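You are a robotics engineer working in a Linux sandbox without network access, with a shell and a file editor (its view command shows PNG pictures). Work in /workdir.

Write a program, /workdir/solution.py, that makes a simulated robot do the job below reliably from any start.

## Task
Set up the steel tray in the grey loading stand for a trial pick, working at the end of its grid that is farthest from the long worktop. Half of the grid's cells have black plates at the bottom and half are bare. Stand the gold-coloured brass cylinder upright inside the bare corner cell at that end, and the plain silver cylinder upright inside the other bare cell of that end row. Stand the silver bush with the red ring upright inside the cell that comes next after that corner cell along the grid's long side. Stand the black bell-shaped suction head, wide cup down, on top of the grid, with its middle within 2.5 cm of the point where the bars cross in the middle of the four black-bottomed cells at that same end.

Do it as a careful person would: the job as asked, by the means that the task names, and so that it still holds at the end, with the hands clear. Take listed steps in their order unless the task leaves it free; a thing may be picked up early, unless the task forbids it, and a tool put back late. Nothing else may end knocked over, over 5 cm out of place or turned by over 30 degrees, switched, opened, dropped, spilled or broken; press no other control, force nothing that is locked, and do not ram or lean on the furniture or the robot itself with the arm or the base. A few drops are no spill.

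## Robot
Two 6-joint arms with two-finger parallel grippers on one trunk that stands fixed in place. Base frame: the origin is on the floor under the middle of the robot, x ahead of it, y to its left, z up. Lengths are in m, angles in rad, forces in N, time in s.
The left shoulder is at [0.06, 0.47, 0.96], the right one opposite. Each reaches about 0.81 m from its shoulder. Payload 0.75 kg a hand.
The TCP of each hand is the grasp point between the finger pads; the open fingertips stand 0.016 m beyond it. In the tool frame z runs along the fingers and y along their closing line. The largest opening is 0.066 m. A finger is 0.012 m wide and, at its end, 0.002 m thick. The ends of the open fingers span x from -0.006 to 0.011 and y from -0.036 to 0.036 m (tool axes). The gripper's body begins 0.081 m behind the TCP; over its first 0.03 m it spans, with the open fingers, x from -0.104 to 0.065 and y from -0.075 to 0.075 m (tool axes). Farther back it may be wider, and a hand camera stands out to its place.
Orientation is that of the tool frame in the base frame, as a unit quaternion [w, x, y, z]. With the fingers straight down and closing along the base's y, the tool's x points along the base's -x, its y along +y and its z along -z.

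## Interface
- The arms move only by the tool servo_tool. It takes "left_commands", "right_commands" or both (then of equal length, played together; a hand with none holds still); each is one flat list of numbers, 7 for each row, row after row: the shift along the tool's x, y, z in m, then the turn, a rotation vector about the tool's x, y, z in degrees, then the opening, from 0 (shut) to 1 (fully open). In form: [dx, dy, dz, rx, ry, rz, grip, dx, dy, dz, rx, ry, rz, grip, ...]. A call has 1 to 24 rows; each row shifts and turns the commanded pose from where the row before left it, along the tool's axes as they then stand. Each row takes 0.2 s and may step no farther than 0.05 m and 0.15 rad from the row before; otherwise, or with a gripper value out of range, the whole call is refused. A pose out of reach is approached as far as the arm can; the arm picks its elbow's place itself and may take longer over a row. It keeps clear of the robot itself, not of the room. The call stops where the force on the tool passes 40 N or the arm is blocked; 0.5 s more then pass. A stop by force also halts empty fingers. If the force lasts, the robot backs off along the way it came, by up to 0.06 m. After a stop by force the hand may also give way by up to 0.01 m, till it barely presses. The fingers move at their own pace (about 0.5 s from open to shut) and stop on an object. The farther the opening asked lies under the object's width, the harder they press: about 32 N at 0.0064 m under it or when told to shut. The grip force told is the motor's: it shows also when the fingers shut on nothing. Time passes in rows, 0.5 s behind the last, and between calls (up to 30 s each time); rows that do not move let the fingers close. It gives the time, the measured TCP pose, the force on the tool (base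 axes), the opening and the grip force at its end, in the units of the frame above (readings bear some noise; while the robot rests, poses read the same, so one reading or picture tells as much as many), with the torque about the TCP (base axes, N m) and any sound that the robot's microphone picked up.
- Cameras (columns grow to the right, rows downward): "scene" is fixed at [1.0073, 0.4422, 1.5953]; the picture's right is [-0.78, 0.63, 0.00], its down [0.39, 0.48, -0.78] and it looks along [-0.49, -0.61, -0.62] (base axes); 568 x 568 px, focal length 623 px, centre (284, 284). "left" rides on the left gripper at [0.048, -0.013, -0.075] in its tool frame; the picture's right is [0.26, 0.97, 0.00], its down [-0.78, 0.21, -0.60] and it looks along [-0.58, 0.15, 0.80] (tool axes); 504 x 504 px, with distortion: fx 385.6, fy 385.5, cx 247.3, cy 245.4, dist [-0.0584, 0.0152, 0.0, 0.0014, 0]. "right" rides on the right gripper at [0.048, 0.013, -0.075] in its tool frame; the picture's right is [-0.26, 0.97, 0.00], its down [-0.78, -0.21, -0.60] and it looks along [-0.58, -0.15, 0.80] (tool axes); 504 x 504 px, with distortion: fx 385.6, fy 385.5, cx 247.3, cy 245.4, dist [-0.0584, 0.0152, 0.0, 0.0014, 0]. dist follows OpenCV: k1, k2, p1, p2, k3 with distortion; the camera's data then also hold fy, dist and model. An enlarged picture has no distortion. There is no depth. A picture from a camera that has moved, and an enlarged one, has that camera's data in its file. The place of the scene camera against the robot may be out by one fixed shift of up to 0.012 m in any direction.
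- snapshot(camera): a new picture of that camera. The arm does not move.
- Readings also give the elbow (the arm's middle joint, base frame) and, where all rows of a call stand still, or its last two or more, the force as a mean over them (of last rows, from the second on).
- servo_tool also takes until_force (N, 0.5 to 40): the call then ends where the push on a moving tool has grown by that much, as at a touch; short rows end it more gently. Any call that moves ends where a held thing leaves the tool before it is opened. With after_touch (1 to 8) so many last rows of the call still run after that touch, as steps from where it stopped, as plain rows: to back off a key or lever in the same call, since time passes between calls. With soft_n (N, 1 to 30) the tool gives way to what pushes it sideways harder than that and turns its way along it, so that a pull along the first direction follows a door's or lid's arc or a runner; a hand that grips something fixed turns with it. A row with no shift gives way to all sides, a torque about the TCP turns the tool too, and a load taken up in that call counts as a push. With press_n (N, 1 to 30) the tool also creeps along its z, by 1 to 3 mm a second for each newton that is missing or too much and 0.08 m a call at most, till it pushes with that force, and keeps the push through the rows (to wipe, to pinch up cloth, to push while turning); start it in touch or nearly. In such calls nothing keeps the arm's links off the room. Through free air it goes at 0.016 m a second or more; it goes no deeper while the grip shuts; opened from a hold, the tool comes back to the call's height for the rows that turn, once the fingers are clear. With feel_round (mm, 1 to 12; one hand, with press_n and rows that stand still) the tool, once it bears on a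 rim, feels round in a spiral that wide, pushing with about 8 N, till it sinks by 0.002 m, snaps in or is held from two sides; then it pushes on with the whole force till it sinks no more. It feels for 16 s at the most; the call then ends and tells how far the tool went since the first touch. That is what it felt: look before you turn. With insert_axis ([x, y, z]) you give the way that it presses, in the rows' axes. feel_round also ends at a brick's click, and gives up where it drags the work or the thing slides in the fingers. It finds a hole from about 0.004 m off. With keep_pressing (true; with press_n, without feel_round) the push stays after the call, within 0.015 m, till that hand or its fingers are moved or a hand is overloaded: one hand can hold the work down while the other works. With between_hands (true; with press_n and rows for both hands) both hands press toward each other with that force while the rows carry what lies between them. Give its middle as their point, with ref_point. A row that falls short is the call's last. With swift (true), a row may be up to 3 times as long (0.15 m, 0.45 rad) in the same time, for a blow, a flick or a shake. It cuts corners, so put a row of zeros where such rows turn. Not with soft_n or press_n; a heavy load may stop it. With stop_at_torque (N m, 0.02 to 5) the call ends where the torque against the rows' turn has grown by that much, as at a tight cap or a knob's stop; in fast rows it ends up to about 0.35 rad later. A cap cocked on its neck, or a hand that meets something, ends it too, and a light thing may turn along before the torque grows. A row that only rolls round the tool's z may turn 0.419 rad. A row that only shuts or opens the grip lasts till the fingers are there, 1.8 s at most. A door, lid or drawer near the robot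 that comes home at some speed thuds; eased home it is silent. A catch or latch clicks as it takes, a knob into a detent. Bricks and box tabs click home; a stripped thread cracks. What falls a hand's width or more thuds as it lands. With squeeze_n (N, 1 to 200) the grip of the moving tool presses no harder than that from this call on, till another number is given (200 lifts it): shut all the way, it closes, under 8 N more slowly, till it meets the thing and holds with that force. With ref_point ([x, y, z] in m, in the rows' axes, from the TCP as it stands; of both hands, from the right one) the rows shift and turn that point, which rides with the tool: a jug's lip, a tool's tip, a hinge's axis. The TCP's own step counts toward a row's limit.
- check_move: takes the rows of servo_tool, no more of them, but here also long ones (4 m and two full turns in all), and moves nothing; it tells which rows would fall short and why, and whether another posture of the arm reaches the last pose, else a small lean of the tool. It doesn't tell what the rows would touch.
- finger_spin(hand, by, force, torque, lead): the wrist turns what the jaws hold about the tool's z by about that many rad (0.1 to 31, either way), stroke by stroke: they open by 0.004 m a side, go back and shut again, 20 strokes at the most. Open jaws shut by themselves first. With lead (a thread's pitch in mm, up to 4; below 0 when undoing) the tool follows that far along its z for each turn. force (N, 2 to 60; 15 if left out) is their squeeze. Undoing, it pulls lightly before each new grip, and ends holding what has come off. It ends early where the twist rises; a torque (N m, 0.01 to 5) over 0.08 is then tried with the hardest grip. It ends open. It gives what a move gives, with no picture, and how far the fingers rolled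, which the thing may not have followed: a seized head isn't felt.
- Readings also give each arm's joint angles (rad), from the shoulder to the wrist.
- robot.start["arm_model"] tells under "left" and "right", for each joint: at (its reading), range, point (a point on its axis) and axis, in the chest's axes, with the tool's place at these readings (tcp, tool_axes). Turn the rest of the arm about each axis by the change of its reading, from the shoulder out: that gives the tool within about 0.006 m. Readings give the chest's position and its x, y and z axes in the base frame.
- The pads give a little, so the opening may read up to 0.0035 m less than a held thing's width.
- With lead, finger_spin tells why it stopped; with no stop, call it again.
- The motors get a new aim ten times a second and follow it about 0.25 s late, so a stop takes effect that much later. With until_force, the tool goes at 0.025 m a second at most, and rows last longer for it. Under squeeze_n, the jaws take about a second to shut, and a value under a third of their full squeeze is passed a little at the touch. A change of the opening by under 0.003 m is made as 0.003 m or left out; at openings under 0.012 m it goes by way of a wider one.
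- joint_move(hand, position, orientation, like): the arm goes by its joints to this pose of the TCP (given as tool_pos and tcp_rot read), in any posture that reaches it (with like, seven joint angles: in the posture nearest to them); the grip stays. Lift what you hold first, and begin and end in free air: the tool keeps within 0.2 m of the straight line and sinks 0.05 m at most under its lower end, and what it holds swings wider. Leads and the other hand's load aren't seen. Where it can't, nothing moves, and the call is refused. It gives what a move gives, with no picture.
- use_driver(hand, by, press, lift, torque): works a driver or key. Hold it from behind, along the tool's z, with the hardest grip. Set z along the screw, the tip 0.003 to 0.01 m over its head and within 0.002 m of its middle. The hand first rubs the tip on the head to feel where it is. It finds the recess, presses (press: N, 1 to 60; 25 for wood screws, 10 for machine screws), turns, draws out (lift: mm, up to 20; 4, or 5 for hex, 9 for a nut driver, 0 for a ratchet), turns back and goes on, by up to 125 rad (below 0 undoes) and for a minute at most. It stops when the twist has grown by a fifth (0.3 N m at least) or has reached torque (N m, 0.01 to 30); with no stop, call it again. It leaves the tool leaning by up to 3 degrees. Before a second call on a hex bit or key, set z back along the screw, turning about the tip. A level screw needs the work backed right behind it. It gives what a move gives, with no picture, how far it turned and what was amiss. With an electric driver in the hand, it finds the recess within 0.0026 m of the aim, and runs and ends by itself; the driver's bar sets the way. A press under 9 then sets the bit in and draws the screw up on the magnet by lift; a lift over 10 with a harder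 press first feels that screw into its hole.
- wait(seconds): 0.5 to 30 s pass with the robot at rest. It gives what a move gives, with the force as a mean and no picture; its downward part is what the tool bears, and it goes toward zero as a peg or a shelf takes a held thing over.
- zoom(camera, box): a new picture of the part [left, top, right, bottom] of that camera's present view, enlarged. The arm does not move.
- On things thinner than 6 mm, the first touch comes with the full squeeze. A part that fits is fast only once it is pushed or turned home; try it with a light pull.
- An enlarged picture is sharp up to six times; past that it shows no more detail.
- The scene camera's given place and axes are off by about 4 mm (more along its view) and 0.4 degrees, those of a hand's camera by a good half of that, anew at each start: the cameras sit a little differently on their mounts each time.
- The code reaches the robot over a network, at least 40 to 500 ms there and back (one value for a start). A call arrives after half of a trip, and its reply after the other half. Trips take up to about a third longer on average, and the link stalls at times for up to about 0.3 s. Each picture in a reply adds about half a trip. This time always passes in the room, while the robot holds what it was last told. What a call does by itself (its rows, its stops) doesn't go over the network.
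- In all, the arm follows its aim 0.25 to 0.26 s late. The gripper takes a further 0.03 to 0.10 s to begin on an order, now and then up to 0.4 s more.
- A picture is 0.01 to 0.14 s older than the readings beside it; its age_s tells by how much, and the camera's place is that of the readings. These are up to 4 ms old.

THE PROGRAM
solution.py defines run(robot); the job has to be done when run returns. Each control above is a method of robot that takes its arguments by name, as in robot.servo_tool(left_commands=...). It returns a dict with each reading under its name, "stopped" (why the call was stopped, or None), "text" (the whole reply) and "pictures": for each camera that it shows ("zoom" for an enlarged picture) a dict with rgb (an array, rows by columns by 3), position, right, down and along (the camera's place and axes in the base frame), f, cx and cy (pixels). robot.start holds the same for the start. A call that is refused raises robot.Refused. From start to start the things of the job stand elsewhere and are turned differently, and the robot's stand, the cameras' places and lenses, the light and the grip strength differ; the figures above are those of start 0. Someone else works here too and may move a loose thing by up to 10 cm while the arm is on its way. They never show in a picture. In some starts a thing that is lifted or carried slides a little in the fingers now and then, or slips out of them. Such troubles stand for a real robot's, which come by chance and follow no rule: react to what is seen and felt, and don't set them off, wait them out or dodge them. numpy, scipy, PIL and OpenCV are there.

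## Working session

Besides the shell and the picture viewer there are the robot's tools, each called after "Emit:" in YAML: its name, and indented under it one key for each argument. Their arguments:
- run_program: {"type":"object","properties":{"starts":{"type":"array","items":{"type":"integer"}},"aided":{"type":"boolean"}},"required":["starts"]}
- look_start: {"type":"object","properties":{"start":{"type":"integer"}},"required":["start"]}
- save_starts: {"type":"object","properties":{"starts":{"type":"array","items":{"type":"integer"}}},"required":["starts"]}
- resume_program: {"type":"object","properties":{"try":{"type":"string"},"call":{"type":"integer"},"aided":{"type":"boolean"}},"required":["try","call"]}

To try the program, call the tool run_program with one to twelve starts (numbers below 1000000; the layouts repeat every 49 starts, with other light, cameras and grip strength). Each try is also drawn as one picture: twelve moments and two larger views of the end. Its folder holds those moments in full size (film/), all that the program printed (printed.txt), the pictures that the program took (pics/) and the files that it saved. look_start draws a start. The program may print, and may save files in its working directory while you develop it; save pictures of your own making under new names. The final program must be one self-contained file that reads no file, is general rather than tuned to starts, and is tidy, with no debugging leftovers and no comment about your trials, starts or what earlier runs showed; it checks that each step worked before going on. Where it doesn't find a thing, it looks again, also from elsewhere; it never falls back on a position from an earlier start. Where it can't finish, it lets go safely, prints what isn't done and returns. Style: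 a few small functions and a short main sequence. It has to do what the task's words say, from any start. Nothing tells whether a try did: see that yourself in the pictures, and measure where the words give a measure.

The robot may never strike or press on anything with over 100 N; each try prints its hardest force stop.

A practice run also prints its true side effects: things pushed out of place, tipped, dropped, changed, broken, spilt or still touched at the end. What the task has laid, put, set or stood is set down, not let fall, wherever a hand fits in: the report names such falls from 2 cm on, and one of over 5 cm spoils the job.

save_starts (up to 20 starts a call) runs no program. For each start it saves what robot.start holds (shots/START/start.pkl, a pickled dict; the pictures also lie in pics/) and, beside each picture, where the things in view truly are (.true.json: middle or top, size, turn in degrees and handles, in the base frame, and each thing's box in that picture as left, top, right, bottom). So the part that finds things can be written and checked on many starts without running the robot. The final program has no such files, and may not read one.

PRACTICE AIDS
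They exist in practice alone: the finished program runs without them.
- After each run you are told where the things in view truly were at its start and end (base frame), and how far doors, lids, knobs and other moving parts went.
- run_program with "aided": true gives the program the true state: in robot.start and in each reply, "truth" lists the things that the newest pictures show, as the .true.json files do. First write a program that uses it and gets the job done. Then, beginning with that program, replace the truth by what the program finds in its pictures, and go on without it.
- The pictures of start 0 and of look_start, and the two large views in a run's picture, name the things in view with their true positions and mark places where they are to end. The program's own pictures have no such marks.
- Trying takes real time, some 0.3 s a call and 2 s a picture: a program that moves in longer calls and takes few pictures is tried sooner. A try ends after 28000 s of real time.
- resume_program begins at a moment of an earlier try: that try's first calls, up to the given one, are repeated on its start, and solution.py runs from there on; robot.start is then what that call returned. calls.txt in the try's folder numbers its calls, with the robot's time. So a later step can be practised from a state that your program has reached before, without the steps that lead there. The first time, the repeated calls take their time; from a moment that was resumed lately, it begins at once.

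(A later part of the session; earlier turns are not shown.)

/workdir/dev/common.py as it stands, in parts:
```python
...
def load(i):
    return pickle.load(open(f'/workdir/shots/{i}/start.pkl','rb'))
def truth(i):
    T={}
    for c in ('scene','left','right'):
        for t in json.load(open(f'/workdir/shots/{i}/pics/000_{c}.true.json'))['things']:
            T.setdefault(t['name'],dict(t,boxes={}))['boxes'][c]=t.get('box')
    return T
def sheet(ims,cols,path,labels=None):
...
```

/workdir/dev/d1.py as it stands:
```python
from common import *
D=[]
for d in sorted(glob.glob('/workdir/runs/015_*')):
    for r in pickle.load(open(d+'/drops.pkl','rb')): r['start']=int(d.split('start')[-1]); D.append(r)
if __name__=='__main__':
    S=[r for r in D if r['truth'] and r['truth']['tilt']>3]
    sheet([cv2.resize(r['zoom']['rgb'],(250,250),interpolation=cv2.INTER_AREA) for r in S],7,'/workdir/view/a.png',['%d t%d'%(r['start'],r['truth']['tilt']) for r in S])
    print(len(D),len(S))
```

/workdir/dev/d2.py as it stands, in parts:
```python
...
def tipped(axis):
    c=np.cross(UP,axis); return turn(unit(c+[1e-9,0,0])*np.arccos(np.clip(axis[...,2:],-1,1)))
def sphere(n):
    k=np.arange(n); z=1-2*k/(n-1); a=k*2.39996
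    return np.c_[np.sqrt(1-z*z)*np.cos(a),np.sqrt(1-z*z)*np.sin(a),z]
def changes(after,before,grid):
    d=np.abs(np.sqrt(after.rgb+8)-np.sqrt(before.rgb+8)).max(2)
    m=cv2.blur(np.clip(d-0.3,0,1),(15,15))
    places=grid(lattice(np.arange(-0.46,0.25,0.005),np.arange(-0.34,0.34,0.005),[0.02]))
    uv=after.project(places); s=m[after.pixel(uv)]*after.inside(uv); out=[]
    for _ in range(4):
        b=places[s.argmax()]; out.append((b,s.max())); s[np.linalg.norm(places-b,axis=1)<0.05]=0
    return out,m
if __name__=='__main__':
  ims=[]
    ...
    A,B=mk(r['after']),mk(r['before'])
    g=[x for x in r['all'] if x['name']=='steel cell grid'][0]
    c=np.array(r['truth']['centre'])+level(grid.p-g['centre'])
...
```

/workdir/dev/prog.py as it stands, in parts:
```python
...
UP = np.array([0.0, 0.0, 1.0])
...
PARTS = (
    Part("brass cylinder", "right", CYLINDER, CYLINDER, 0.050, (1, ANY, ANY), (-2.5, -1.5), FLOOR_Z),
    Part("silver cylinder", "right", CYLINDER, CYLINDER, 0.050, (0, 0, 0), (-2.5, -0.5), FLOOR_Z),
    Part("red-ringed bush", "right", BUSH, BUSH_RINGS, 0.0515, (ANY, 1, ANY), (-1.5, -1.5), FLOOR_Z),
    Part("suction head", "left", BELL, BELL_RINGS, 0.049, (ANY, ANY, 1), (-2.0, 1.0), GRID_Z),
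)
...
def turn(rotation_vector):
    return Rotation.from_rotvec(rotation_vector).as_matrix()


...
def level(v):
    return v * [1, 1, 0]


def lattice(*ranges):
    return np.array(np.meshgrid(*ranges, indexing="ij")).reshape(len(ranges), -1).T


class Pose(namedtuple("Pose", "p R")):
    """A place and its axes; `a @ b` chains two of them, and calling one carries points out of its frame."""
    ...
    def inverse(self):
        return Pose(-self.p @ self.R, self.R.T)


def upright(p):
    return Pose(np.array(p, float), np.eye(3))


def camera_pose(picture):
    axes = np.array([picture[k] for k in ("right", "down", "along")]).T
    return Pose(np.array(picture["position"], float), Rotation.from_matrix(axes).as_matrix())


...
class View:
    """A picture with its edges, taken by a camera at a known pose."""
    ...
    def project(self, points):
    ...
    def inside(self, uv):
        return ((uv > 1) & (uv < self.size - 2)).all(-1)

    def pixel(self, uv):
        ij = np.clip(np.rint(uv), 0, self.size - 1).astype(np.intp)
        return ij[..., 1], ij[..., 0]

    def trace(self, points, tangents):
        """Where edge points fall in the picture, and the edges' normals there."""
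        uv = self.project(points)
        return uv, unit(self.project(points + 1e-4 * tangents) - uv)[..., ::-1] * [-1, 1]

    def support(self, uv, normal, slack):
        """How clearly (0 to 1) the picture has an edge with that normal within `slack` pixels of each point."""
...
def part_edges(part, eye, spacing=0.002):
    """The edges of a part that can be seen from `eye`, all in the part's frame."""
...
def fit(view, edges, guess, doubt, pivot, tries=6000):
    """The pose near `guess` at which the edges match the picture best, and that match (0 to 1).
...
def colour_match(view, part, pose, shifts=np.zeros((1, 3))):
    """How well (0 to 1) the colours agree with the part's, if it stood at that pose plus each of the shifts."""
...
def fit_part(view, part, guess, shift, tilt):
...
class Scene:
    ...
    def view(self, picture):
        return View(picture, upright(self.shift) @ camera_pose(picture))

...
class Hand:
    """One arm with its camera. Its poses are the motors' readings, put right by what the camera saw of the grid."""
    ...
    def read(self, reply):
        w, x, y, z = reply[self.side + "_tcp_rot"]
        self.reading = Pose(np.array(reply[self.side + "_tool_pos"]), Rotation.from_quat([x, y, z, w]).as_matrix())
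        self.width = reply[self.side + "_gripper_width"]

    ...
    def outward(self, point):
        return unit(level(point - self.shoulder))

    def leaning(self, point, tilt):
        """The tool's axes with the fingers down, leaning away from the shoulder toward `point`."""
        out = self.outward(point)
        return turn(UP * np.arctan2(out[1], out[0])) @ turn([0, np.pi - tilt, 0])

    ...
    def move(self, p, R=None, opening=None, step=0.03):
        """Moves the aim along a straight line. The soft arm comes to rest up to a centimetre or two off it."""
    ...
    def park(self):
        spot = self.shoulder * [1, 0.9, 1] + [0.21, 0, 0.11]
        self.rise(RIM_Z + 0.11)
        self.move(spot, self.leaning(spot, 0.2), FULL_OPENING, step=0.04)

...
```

View /workdir/view/a.png

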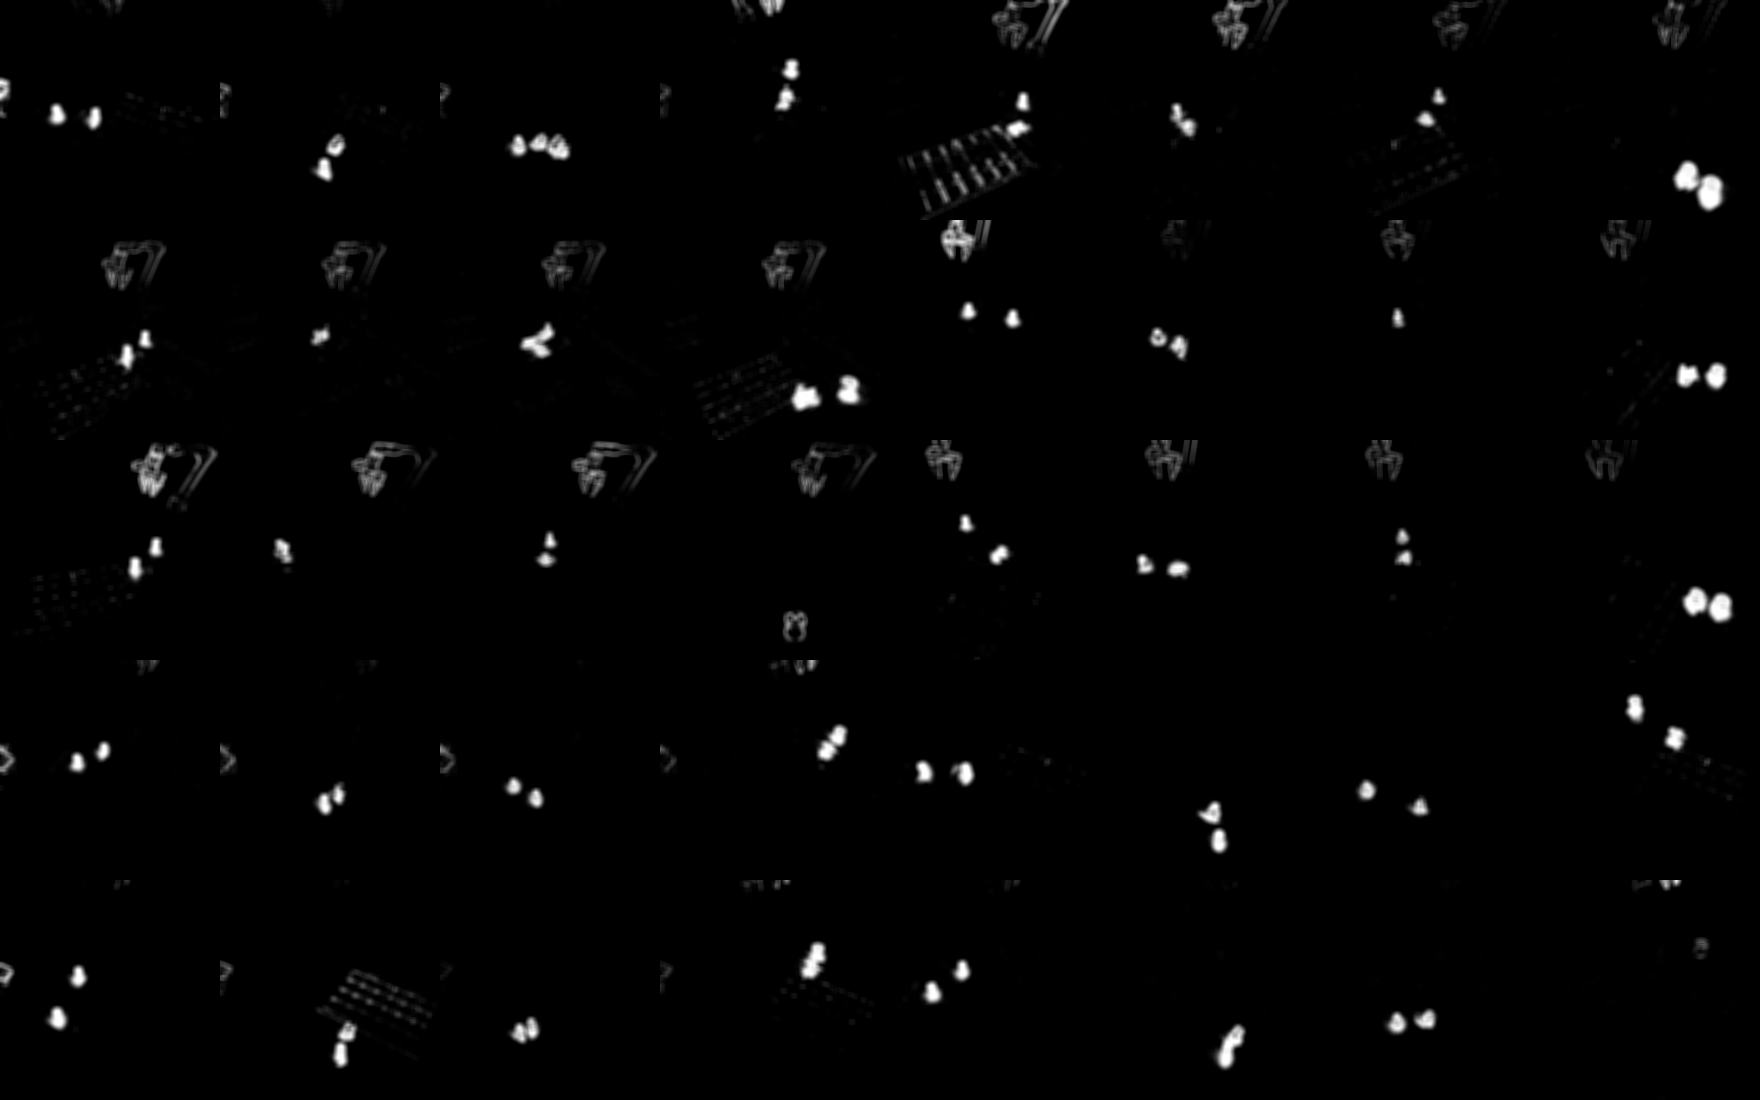

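```bash
cd /workdir/dev; cat > d3.py <<'E'
from d2 import *
def spot(part, view, middles, turns, slack=1,n=4):
    merit=np.zeros((len(middles),len(turns)))
    tiles=np.unique(middles//[0.12,0.12,0.1],axis=0,return_inverse=True)[1].ravel()
    for tile,(k,R) in itertools.product(range(tiles.max()+1),enumerate(turns)):
        mean=middles[tiles==tile].mean(0); shifts=middles[tiles==tile]-mean
        pose=Pose(mean-R[:,2]*0.03,R)
        points,tangents=part_edges(part,pose.inverse()(view.camera.p),0.004)
        normal=view.trace(pose(points),tangents@R.T)[1]
        shape=view.support(view.project(pose(points)+shifts[:,None]),normal,slack).mean(1)
        merit[tiles==tile,k]=shape*(0.3+0.7*colour_match(view,part,pose,shifts))
    for _ in range(n):
        i,k=np.unravel_index(merit.argmax(),merit.shape)
        yield Pose(middles[i]-turns[k][:,2]*0.03,turns[k]),merit[i,k]
        merit[np.ix_(np.linalg.norm(middles-middles[i],axis=1)<0.025,turns[:,:,2]@turns[k][:,2]>0.8)]=0
if __name__=='__main__':
  ims=[]
  for r in D[int(sys.argv[1])::2]:
    if not r['truth'] or (r['truth']['tilt']<3 and r['truth']['centre'][2]>0.88): continue
    t0=time.time()
    grid=Pose(*r['grid']); mk=lambda p:View(p,upright(r['shift'])@camera_pose(p)); part=PARTS[r['part']]
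    A,B,Z=mk(r['after']),mk(r['before']),mk(r['zoom'])
    g=[x for x in r['all'] if x['name']=='steel cell grid'][0]
    c=np.array(r['truth']['centre'])+level(grid.p-g['centre'])
    _,m=changes(A,B,grid)
    places=grid(lattice(np.arange(-0.46,0.25,0.003),np.arange(-0.34,0.34,0.003),[0.02]))
    uv=A.project(places); s=m[A.pixel(uv)]*A.inside(uv)
    places=places[np.argsort(-s)[:1500]]; places=places[np.sort(-s)[:1500]<-0.5]
    axes=sphere(300)
    if r['part']<2: axes=axes[:165]
    C=list(spot(part,A,places,tipped(axes))); t1=time.time()
    out=[];best=None
    for pose,mer in C:
        d=np.linalg.norm(A.project(pose(UP*0.03))-A.project(c))
        if d<20:
            p2,ma=fit_part(Z,part,pose,0.01,0.12); cm=colour_match(Z,part,p2)[0]
            out.append('%.2f>%.2f/%.1f'%(mer,ma,cm))
            if not best or ma>best[0]: best=(ma,p2)
        else: out.append('%.2f far'%mer)
    im=np.ascontiguousarray(r['zoom']['rgb']).copy()
    if best:
        p2=best[1]; e=p2(UP*0.03)-c
        for u in Z.project(p2(part_edges(part,p2.inverse()(Z.camera.p))[0])).astype(int): cv2.circle(im,tuple(u.tolist()),2,(255,0,0),-1)
    print(r['start'],r['part'],r['truth']['tilt'],best and (round(np.degrees(np.arccos(p2.R[2,2]))),(e*1000).round().tolist()),out,len(places),round(t1-t0,1),round(time.time()-t1,1))
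    ims.append(cv2.resize(im,(220,220),interpolation=cv2.INTER_AREA))
  sheet(ims,8,'/workdir/view/a%s.png'%sys.argv[1])
E
(OMP_NUM_THREADS=1 python d3.py 0 > /tmp/o0 &  OMP_NUM_THREADS=1 python d3.py 1 >/tmp/o1; wait); cat /tmp/o0 /tmp/o1; python -c "
import cv2,numpy as np
cv2.imwrite('/workdir/view/a.png',np.vstack([cv2.imread('/workdir/view/a%d.png'%i) for i in (0,1)]))"
```

```text
24 0 0 (1, [1.0, -5.0, 4.0]) ['0.72>0.81/1.0', '0.62>0.58/1.0', '0.48>0.46/1.0', '0.47>0.41/1.0'] 1064 2.8 1.6
24 2 79 (60, [4.0, -8.0, 15.0]) ['0.37>0.41/0.0', '0.27>0.24/0.0', '0.25>0.25/0.0', '0.25>0.15/0.0'] 1311 6.3 1.3
25 0 90 (90, [6.0, 6.0, 10.0]) ['0.52>0.42/1.0', '0.47>0.55/1.0', '0.46>0.70/1.0', '0.40>0.40/1.0'] 1312 3.9 1.5
25 2 90 (94, [8.0, 12.0, 15.0]) ['0.44>0.50/1.0', '0.32>0.29/0.0', '0.29>0.32/1.0', '0.27>0.37/0.0'] 845 4.4 1.6
26 0 0 (2, [-1.0, 1.0, 3.0]) ['0.67>0.73/1.0', '0.56>0.50/1.0', '0.54>0.41/0.0', '0.53>0.38/1.0'] 1500 4.3 1.5
26 2 80 (77, [1.0, 2.0, 8.0]) ['0.38>0.48/0.0', '0.34>0.57/1.0', '0.28>0.22/0.0', '0.21>0.27/0.0'] 1500 5.9 1.4
29 0 0 (0, [2.0, 7.0, 6.0]) ['0.64>0.77/1.0', '0.60>0.56/1.0', '0.55>0.46/1.0', '0.50>0.35/1.0'] 1375 3.6 1.5
29 2 90 (126, [2.0, 13.0, 7.0]) ['0.29>0.36/1.0', '0.17>0.51/0.0', '0.17>0.25/0.0', '0.17>0.24/0.0'] 746 4.4 1.5
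30 0 86 (93, [6.0, 2.0, 12.0]) ['0.66>0.71/1.0', '0.53>0.50/1.0', '0.52>0.64/1.0', '0.52>0.45/1.0'] 1107 3.3 1.4
30 2 88 (86, [8.0, 5.0, 15.0]) ['0.46>0.43/0.2', '0.46>0.25/0.0', '0.36>0.51/1.0', '0.27>0.34/0.0'] 600 4.1 1.7
35 0 9 (9, [1.0, -3.0, 5.0]) ['0.66>0.54/1.0', '0.56>0.80/1.0', '0.43>0.63/1.0', '0.40>0.79/1.0'] 924 2.9 1.8
35 2 5 (6, [-1.0, -2.0, 3.0]) ['0.15>0.54/1.0', '0.12>0.51/0.0', '0.11>0.24/0.0', '0.10 far'] 536 4.1 1.3
45 2 79 (79, [5.0, -11.0, 11.0]) ['0.47>0.50/1.0', '0.39>0.29/0.0', '0.32>0.36/0.0', '0.31 far'] 795 5.3 1.1
24 1 75 (74, [1.0, -5.0, 5.0]) ['0.44>0.72/1.0', '0.40 far', '0.39>0.36/1.0', '0.37>0.33/1.0'] 695 2.9 1.4
24 3 180 (173, [2.0, -5.0, 6.0]) ['0.48>0.39/1.0', '0.45>0.44/0.2', '0.45>0.32/1.0', '0.44>0.34/1.0'] 1500 8.8 1.4
25 1 77 (76, [6.0, 6.0, 8.0]) ['0.64>0.86/1.0', '0.58>0.49/1.0', '0.51>0.46/0.3', '0.50 far'] 921 2.5 1.0
25 3 14 (15, [3.0, 4.0, 7.0]) ['0.61>0.59/1.0', '0.54>0.44/1.0', '0.53>0.53/1.0', '0.46>0.77/1.0'] 1500 9.3 1.6
26 1 90 (63, [-61.0, -34.0, -13.0]) ['0.42>0.47/0.7', '0.40>0.30/1.0', '0.37>0.32/1.0', '0.35>0.28/0.6'] 813 1.7 1.1
26 3 77 (77, [1.0, -1.0, -1.0]) ['0.41>0.54/1.0', '0.37>0.25/1.0', '0.37 far', '0.35>0.23/1.0'] 1500 7.7 1.0
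28 1 10 (10, [1.0, -1.0, 3.0]) ['0.61>0.74/1.0', '0.55>0.44/1.0', '0.54>0.39/1.0', '0.50>0.37/1.0'] 1094 2.4 1.2
28 3 77 (76, [-0.0, -3.0, 1.0]) ['0.48>0.56/1.0', '0.41>0.15/1.0', '0.36 far', '0.35>0.20/1.0'] 1500 9.6 1.3
30 1 79 (73, [6.0, 3.0, 8.0]) ['0.59>0.56/1.0', '0.55>0.47/1.0', '0.55>0.41/1.0', '0.44>0.36/1.0'] 882 2.5 1.6
30 3 12 (12, [3.0, -0.0, 11.0]) ['0.62>0.57/1.0', '0.60>0.76/1.0', '0.46>0.46/1.0', '0.46>0.31/1.0'] 1500 9.0 1.6
33 1 0 (0, [-0.0, -3.0, -0.0]) ['0.45>0.76/1.0', '0.41 far', '0.39>0.24/0.0', '0.38>0.73/1.0'] 660 2.4 1.0
33 3 15 (15, [-0.0, -2.0, 2.0]) ['0.48>0.55/1.0', '0.47>0.25/0.8', '0.46>0.39/0.5', '0.43>0.30/0.7'] 1500 8.6 1.5
35 1 58 (58, [-0.0, -2.0, 3.0]) ['0.46>0.44/0.4', '0.44>0.81/0.0', '0.39>0.44/0.5', '0.39 far'] 711 2.3 1.2
35 3 16 (16, [0.0, -3.0, 4.0]) ['0.46>0.30/0.4', '0.44>0.30/0.4', '0.44>0.36/1.0', '0.43>0.49/1.0'] 1500 8.5 1.4
44 1 86 (66, [3.0, -8.0, 7.0]) ['0.48>0.41/1.0', '0.47>0.39/1.0', '0.44>0.39/1.0', '0.41>0.30/1.0'] 697 2.2 1.4
44 3 15 (15, [-1.0, -0.0, 3.0]) ['0.54>0.55/1.0', '0.44>0.20/1.0', '0.41>0.33/1.0', '0.38>0.21/0.0'] 1500 8.8 1.7
45 1 104 (76, [2.0, -5.0, 4.0]) ['0.58>0.71/0.0', '0.45>0.37/1.0', '0.45>0.37/1.0', '0.43 far'] 804 2.7 1.3
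```

View /workdir/view/a.png

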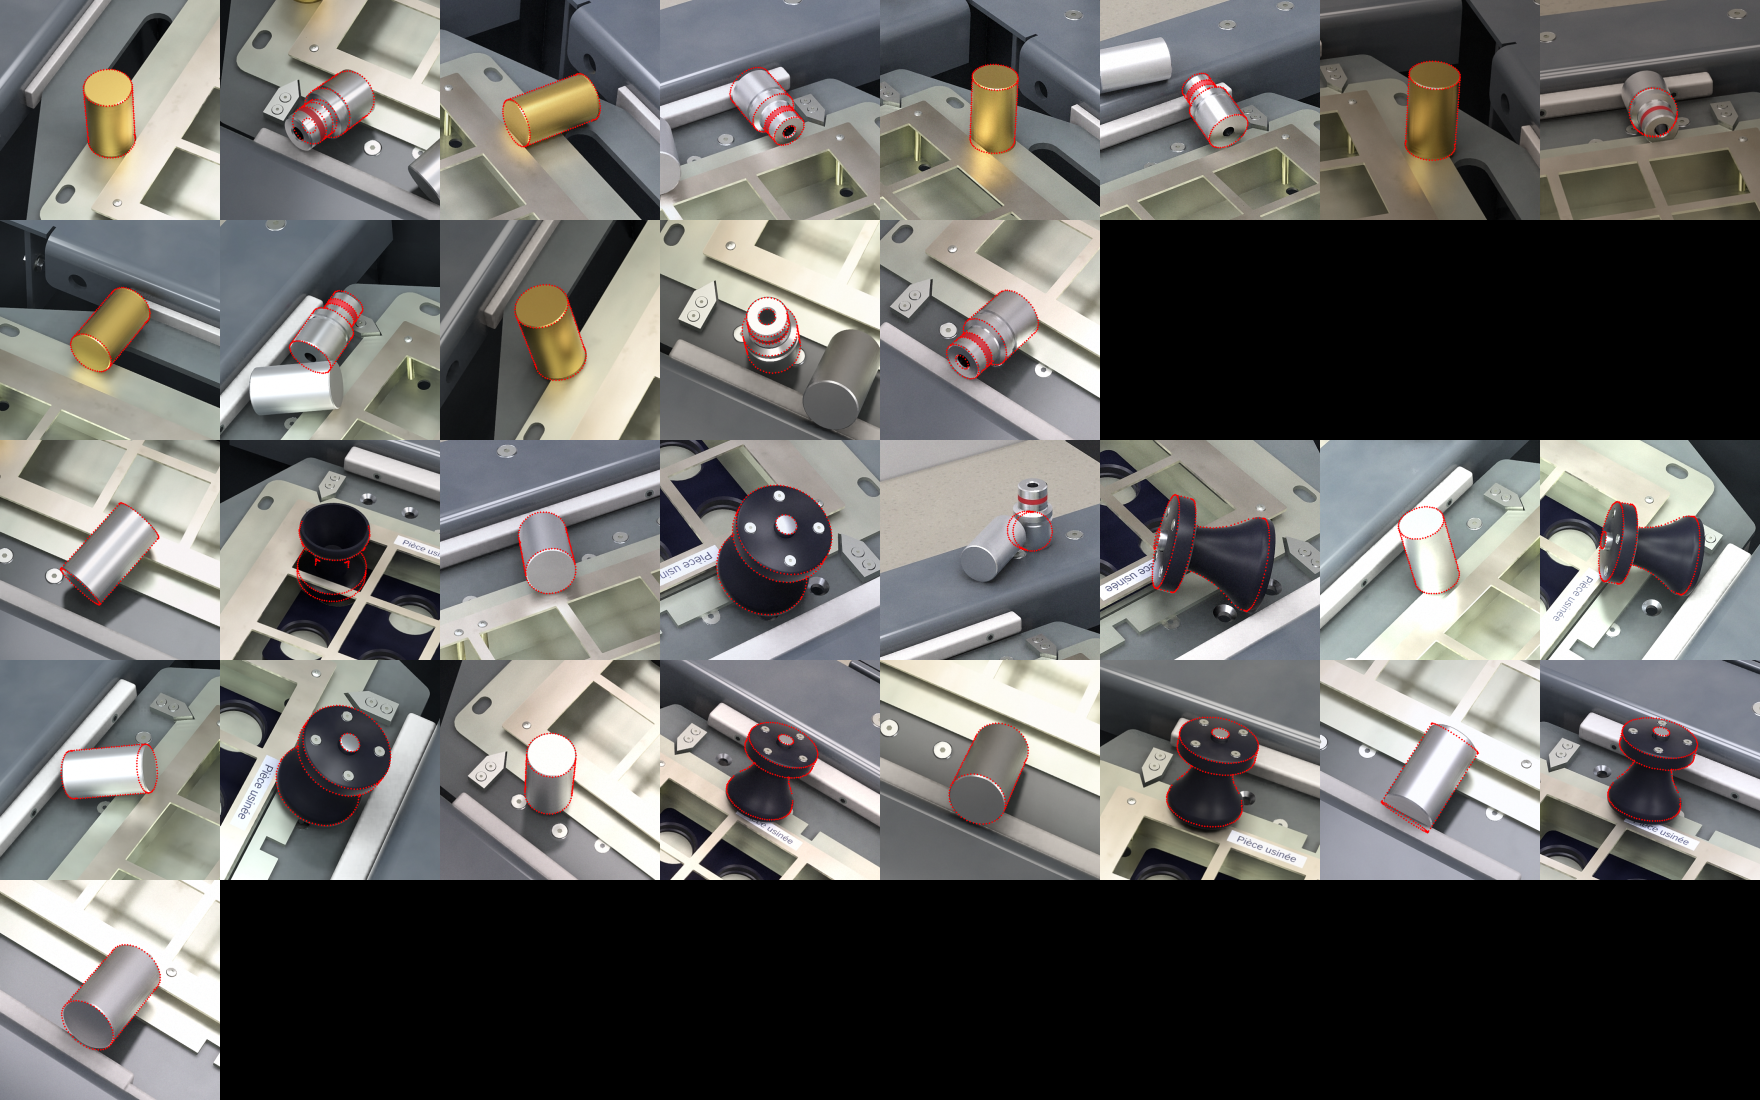

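```bash
cd /workdir/dev; cat > d4.py <<'E'
from d3 import *
PARTS=[p._replace(rings=p.rings+((0.005,0.0),)) if i==2 else p for i,p in enumerate(PARTS)]
def fit_part(view, part, guess, shift, tilt):
    pose, doubt = guess, np.array([*np.broadcast_to(shift, 3), tilt, tilt, tilt])
    for share, tries in ((1.0, 6000), (0.5, 600),(0.5,600)):
        points, tangents = part_edges(part, pose.inverse()(view.camera.p))
        shown = view.inside(view.project(pose(points)))
        pose, match = fit(view, (points[shown], tangents[shown]), pose, share * doubt, pose(UP * 0.03), tries)
    return pose, match
if __name__=='__main__':
  ims=[]; slack=int(sys.argv[2]); N=int(sys.argv[3]); rng=np.random.default_rng(0)
  for r in D[int(sys.argv[1])::2]:
    if not r['truth'] or (r['truth']['tilt']<3): continue
    t0=time.time()
    grid=Pose(*r['grid']); mk=lambda p:View(p,upright(r['shift'])@camera_pose(p)); part=PARTS[r['part']]
    Z=mk(r['zoom'])
    g=[x for x in r['all'] if x['name']=='steel cell grid'][0]
    c=np.array(r['truth']['centre'])+level(grid.p-g['centre'])
    m=c+Z.camera.R@[*rng.uniform(-.015,.015,2),rng.uniform(-.01,.01)]
    t=np.arange(-0.024,0.0241,0.002)
    places=m+lattice(t,t,[0])@Z.camera.R.T
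    axes=sphere(N)
    if r['part']<2: axes=axes[:N*11//20]
    import d3; d3.colour_match=lambda v,p,po,s:1+0*s[:,0]
    C=list(spot(part,Z,places,tipped(axes),slack,5)); t1=time.time()
    out=[];best=None
    for pose,mer in C:
            p2,ma=fit_part(Z,part,pose,0.005,0.08); cm=colour_match(Z,part,p2)[0]
            out.append('%.2f>%.2f/%.1f'%(mer,ma,cm))
            if not best or ma>best[0]: best=(ma,p2)
    im=np.ascontiguousarray(r['zoom']['rgb']).copy()
    p2=best[1]; e=p2(UP*0.03)-c
    for u in Z.project(p2(part_edges(part,p2.inverse()(Z.camera.p))[0])).astype(int): cv2.circle(im,tuple(u.tolist()),2,(255,0,0),-1)
    print(r['start'],r['part'],r['truth']['tilt'],round(np.degrees(np.arccos(p2.R[2,2]))),(e*1000).round().astype(int),' '.join(out),round(t1-t0,1))
    ims.append(cv2.resize(im,(220,220),interpolation=cv2.INTER_AREA))
  sheet(ims,8,'/workdir/view/a%s.png'%sys.argv[1])
E
(OMP_NUM_THREADS=1 python d4.py 0 6 500 > /tmp/o0 &  OMP_NUM_THREADS=1 python d4.py 1 6 500 >/tmp/o1; wait); cat /tmp/o0 /tmp/o1
```

```text
24 2 79 78 [ 1 -8 10] 0.68>0.56/1.0 0.65>0.42/0.0 0.63>0.42/0.0 0.56>0.41/0.0 0.53>0.30/0.0 4.8
25 0 90 88 [1 0 4] 0.74>0.60/1.0 0.72>0.59/1.0 0.68>0.45/1.0 0.61>0.46/1.0 0.60>0.42/1.0 2.0
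25 2 90 90 [3 3 5] 0.83>0.53/1.0 0.67>0.29/1.0 0.66>0.34/0.0 0.64>0.37/0.0 0.57>0.32/0.0 3.6
26 2 80 77 [ 4  7 11] 0.72>0.60/1.0 0.71>0.39/0.0 0.61>0.37/0.0 0.60>0.23/0.0 0.58>0.42/0.0 4.3
29 2 90 122 [-2 -3 -2] 0.75>0.47/1.0 0.72>0.61/0.0 0.58>0.25/0.0 0.56>0.30/0.0 0.55>0.26/1.0 4.8
30 0 86 91 [ 0 -1  4] 0.86>0.73/1.0 0.85>0.74/1.0 0.73>0.64/1.0 0.63>0.60/0.7 0.58>0.51/0.8 2.0
30 2 88 86 [ 6  4 12] 0.70>0.54/1.0 0.67>0.38/0.3 0.58>0.33/0.0 0.57>0.27/0.0 0.55>0.37/0.0 4.7
35 0 9 8 [-1  0  1] 0.80>0.78/1.0 0.69>0.53/1.0 0.67>0.60/0.3 0.55>0.44/0.7 0.54>0.53/1.0 1.9
35 2 5 156 [-4  3 -9] 0.76>0.58/1.0 0.73>0.62/0.0 0.49>0.31/0.0 0.49>0.29/0.0 0.46>0.31/0.0 5.2
45 2 79 80 [ 1 -5  1] 0.84>0.46/1.0 0.63>0.29/0.0 0.62>0.32/0.0 0.58>0.33/0.0 0.53>0.32/0.0 4.5
24 1 75 74 [ 1 -5  5] 0.70>0.72/1.0 0.61>0.45/1.0 0.59>0.39/1.0 0.58>0.32/0.0 0.50>0.31/1.0 2.2
24 3 180 5 [-3  7  0] 0.70>0.50/0.0 0.69>0.50/1.0 0.61>0.35/1.0 0.60>0.36/1.0 0.58>0.29/1.0 6.1
25 1 77 77 [5 3 5] 0.72>0.85/1.0 0.68>0.55/1.0 0.61>0.85/1.0 0.61>0.39/1.0 0.53>0.41/0.3 2.0
25 3 14 15 [3 4 7] 0.76>0.77/1.0 0.66>0.49/1.0 0.61>0.41/1.0 0.53>0.58/1.0 0.51>0.28/1.0 5.4
26 1 90 90 [-2 -2  3] 0.76>0.70/1.0 0.71>0.70/0.6 0.64>0.52/0.1 0.63>0.56/0.6 0.62>0.48/1.0 2.1
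26 3 77 77 [1 0 0] 0.66>0.44/1.0 0.58>0.54/1.0 0.54>0.25/1.0 0.53>0.26/1.0 0.52>0.26/1.0 5.4
28 1 10 9 [3 1 7] 0.76>0.74/1.0 0.68>0.56/1.0 0.62>0.56/1.0 0.54>0.52/1.0 0.52>0.56/1.0 2.2
28 3 77 76 [-1 -3  0] 0.70>0.55/1.0 0.49>0.26/1.0 0.48>0.22/1.0 0.47>0.46/0.9 0.44>0.20/1.0 5.1
30 1 79 79 [2 0 1] 0.70>0.77/0.6 0.67>0.52/1.0 0.62>0.76/1.0 0.54>0.46/1.0 0.52>0.36/0.5 2.0
30 3 12 12 [ 3  0 11] 0.82>0.75/1.0 0.69>0.45/1.0 0.59>0.42/1.0 0.50>0.49/1.0 0.50>0.49/1.0 4.8
33 3 15 15 [ 0 -4  5] 0.74>0.55/1.0 0.62>0.33/0.0 0.60>0.28/1.0 0.57>0.36/1.0 0.56>0.41/0.0 5.3
35 1 58 58 [ 0 -2  3] 0.72>0.81/0.0 0.65>0.57/0.0 0.58>0.41/0.0 0.50>0.40/0.5 0.49>0.40/0.0 2.0
35 3 16 16 [-1  1  1] 0.66>0.51/1.0 0.57>0.32/1.0 0.54>0.36/1.0 0.50>0.29/1.0 0.50>0.25/0.0 5.5
44 1 86 87 [ 2 -5  3] 0.79>0.71/0.7 0.70>0.72/1.0 0.66>0.46/1.0 0.61>0.49/1.0 0.53>0.59/0.7 1.6
44 3 15 15 [ 0 -2  5] 0.65>0.55/1.0 0.54>0.24/1.0 0.52>0.35/0.0 0.49>0.29/1.0 0.48>0.23/1.0 4.6
45 1 104 77 [ 0  2 -8] 0.81>0.68/0.0 0.67>0.45/1.0 0.63>0.51/1.0 0.56>0.28/1.0 0.54>0.46/1.0 1.6
```

```bash
cd /workdir/dev; cat s1.py; cat > d5.py <<'E'
from d2 import *
TN=['brass blank','aluminium blank','red-ringed short bush','suction head']
import os
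V={k:[] for k in range(4)}
for i in range(49):
    s=load(i); T=truth(i); pic=s['pictures']['scene']; view=View(pic,camera_pose(pic))
    for k,part in enumerate(PARTS):
        if TN[k] not in T or not T[TN[k]]['boxes'].get('scene'): continue
        b=T[TN[k]]['boxes']['scene']; u,v=(b[0]+b[2])/2,(b[1]+b[3])/2
        pose=upright(np.array(T[TN[k]]['centre'])-UP*0.03)
        d=np.array([u,v])-0.5-view.project(pose(UP*0.03))
        eye=pose.inverse()(view.camera.p); a=np.arctan2(eye[1],eye[0])+np.linspace(-.9,.9,5)
        rr,hh=np.transpose(part.profile)
        pts=np.vstack([np.c_[np.interp(z,hh,rr)*np.cos(a),np.interp(z,hh,rr)*np.sin(a),z+0*a] for z in (0.012,0.026,0.04,0.054)])
        c=view.rgb[view.pixel(view.project(pose(pts))+d)].max(1)
        V[k].append(np.median(c))
for k in V: print(k,np.sort(V[k]).round().astype(int))
E
python d5.py
```

```text
from common import *
import prog, time, sys
from prog import *
prog.LOG=lambda *a:None
N={'brass cylinder':'brass blank','silver cylinder':'aluminium blank','red-ringed bush':'red-ringed short bush','suction head':'suction head'}
cnt=np.zeros((4,4),int)
for i in range(49):
    s=load(i); T=truth(i); sc=Scene.__new__(Scene); sc.shift=np.zeros(3); v=sc.whole=sc.view(s['pictures']['scene'])
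    gt=np.array(T['steel cell grid']['centre'])+[0.0005,0.002,0.023]; g=upright(gt)
    g2,m=fit(v,grid_edges(v,g),g,[0.008,0.008,0.004,0,0,0.01],g.p,6000)
    sc.shift=UP*(GRID_Z-g2.p[2]); sc.whole=sc.view(s['pictures']['scene'])
    sc.grid=Pose(level(g2.p)+UP*GRID_Z,g2.R)
    for k,p in enumerate(PARTS):
        c=list(sc.spot(p,sc.whole,sc.standing_places())); tr=np.array(T[N[p.name]]['centre'])
        e=[np.linalg.norm((x-tr-(g2.p-gt))[:2])*1000 for x in c]
        r=int(np.argmin(e)) if min(e)<9 else 3
        cnt[k,r]+=1
        if r: print(i,p.name,np.round(e))
print(cnt)
0 [ 61  65  66  66  66  68  68  68  70  71  71  74  74  76  77  77  77  78
  79  79  80  81  81  82  82  82  83  83  84  84  84  85  86  87  88  89
  89  90  92  93  94  95  95  98  98  99 105 107 108]
1 [ 77  78  84  87  88  89  89  90  90  91  93  94  94  95  95  97  98 102
 102 103 106 107 108 110 111 111 112 114 114 115 116 116 116 116 118 120
 120 122 123 124 126 127 128 131 136 138 142 151 166]
2 [ 84  94  96  98  99 100 101 102 103 106 107 107 107 108 109 110 110 111
 112 114 114 115 115 116 116 116 117 117 118 120 120 120 121 122 124 125
 127 129 131 134 135 135 138 138 138 144 155 158 176]
3 [18 23 24 24 25 26 26 28 29 30 30 30 30 30 31 32 32 32 32 33 33 34 34 34
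 34 34 35 35 35 35 35 35 35 36 36 37 37 38 39 39 41 41 42 43 44 45 47 58
 70]
```

```bash
cd /workdir; cat > dev/x2.py <<'E'

def LOG(*a): pass
def run(robot):
    hand=Hand(robot,'right'); hand.park()
    def raw(tag,rows):
        r=robot.servo_tool(right_commands=np.ravel(rows).astype(float).tolist()); hand.read(r)
        k=[k for k in r if 'angles' in k and k.startswith('right')][0]
        print(tag,np.round(r[k],2),hand.reading.p.round(3),round(np.degrees(np.arccos(-hand.reading.R[2,2])),1),r['stopped'],[l[:260] for l in r['text'].split('\n') if 'reach' in l or 'short' in l])
    spot=np.array([0.66,-0.3,1.0]); hand.move(spot,hand.leaning(spot,0.6))
    o=hand.outward(spot)@hand.command.R
    raw('start',[[0,0,0,0,0,0,1]])
    raw('out 9cm',[[*o*0.03,0,0,0,1]]*3)
    raw('in 3cm',[[*o*-0.03,0,0,0,1]])
    raw('in 3cm',[[*o*-0.03,0,0,0,1]])
    raw('in 3cm',[[*o*-0.03,0,0,0,1]])
    hand.command=hand.reading
    spot=np.array([0.45,-0.2,1.02]); hand.move(spot,hand.leaning(spot,0.7)@turn([0.03,0,0]))
    raw('start',[[0,0,0,0,0,0,1]])
    raw('tilt+30',[[0,0,0,0,-6,0,1]]*5)
    for _ in range(3): raw('tilt-12',[[0,0,0,0,6,0,1]]*2)
    p=np.array([0.27,-0.42,1.07]); x,y,z,w=Rotation.from_matrix(hand.leaning(p,0.2)).as_quat()
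    r=robot.joint_move(hand='right',position=p.tolist(),orientation=[w,x,y,z]); print(r['text'][:100],r['time'])
    raw('start',[[0,0,0,0,0,0,1]])
E
cat dev/prog.py dev/x2.py > solution.py
```

```text
(no output)
```

Emit:
run_program:
  starts: [0]
  aided: true

```text
start 0: the program ran to its end; ended at 22 s after 15 calls; force stops 0; side effects: none; picture: runs/017_start0/film.png
truly, at the start (base frame, m): red-ringed short bush middle [0.434, -0.343, 0.889], turned 173.0 degrees; aluminium blank middle [0.663, -0.313, 0.89], turned 127.0 degrees; brass blank middle [0.313, -0.244, 0.89], turned -85.0 degrees; suction head middle [0.544, 0.213, 0.89], turned 63.0 degrees; steel cell grid middle [0.698, -0.052, 0.817], turned 90.0 degrees; vent button middle [0.544, 0.213, 0.922], slid to -0.0 (shut 0.0, open 0.003); black nest plate middle [0.599, 0.013, 0.8], turned 90.0 degrees
truly, at the end (base frame, m): red-ringed short bush middle [0.434, -0.343, 0.889], turned 173.0 degrees; aluminium blank middle [0.663, -0.313, 0.89], turned 127.0 degrees; brass blank middle [0.313, -0.244, 0.89], turned -85.0 degrees; suction head middle [0.544, 0.213, 0.89], turned 63.0 degrees; steel cell grid middle [0.698, -0.052, 0.817], turned 90.0 degrees; vent button middle [0.544, 0.213, 0.922], slid to -0.0 (shut 0.0, open 0.003); black nest plate middle [0.599, 0.013, 0.8], turned 90.0 degrees
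truly, parts that move: vent button slides from 0 (shut) to 3 (open) mm: -0 at the start, -0 to -0 on the way, -0 at the end; sliding carrier plate slides from 0 (shut) to 240 (open) mm: 0 at the start, 0 to 0 on the way, 0 at the end
start [0.27 0.56 0.   1.06 0.01 0.92 0.  ] [ 0.658 -0.301  1.001] 34.0 None []
out 9cm [0.27 1.01 0.   0.23 0.01 1.3  0.  ] [ 0.716 -0.284  1.003] 34.6 None ['right hand out of reach, approached as far as the arm can: row 3 (row 3: the arm is stretched; short by 0.03 m and 0.0 rad)']
in 3cm [0.27 0.76 0.   0.79 0.01 1.04 0.  ] [ 0.69  -0.292  0.975] 31.9 None []
in 3cm [0.27 0.6  0.   1.05 0.01 0.92 0.  ] [ 0.661 -0.3    0.978] 32.1 None []
in 3cm [ 0.27  0.48  0.    1.25  0.01  0.85 -0.  ] [ 0.632 -0.308  0.981] 32.3 None []
start [ 0.63 -0.01  0.    1.87 -0.12  0.57  0.11] [ 0.45  -0.2    1.022] 40.7 None []
tilt+30 [ 0.63 -0.08  0.    2.13 -0.82  0.08  0.81] [ 0.448 -0.199  1.024] 59.6 None ["right hand out of reach, approached as far as the arm can: row 4 (row 4: the arm can't take that pose from this posture; short by 0.0 m and 0.087 rad)"]
tilt-12 [ 0.63 -0.08  0.    2.   -0.18  0.38  0.16] [ 0.445 -0.203  1.032] 49.1 None []
tilt-12 [ 0.64 -0.02  0.    1.82 -0.08  0.69  0.07] [ 0.443 -0.202  1.034] 37.3 None []
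tilt-12 [ 0.63  0.09  0.    1.61 -0.06  1.    0.05] [ 0.443 -0.201  1.033] 25.1 None []
time: 21.3
left_tool_pos: [0.2818, 0.068, 1.0716]
left_tcp_rot: [-0.002, 0.0, 1.0, 0.005]
left_conta 21.3
start [ 0.24 -0.59  0.    2.09 -0.    1.45  0.  ] [ 0.273 -0.419  1.066] 10.6 None []
```

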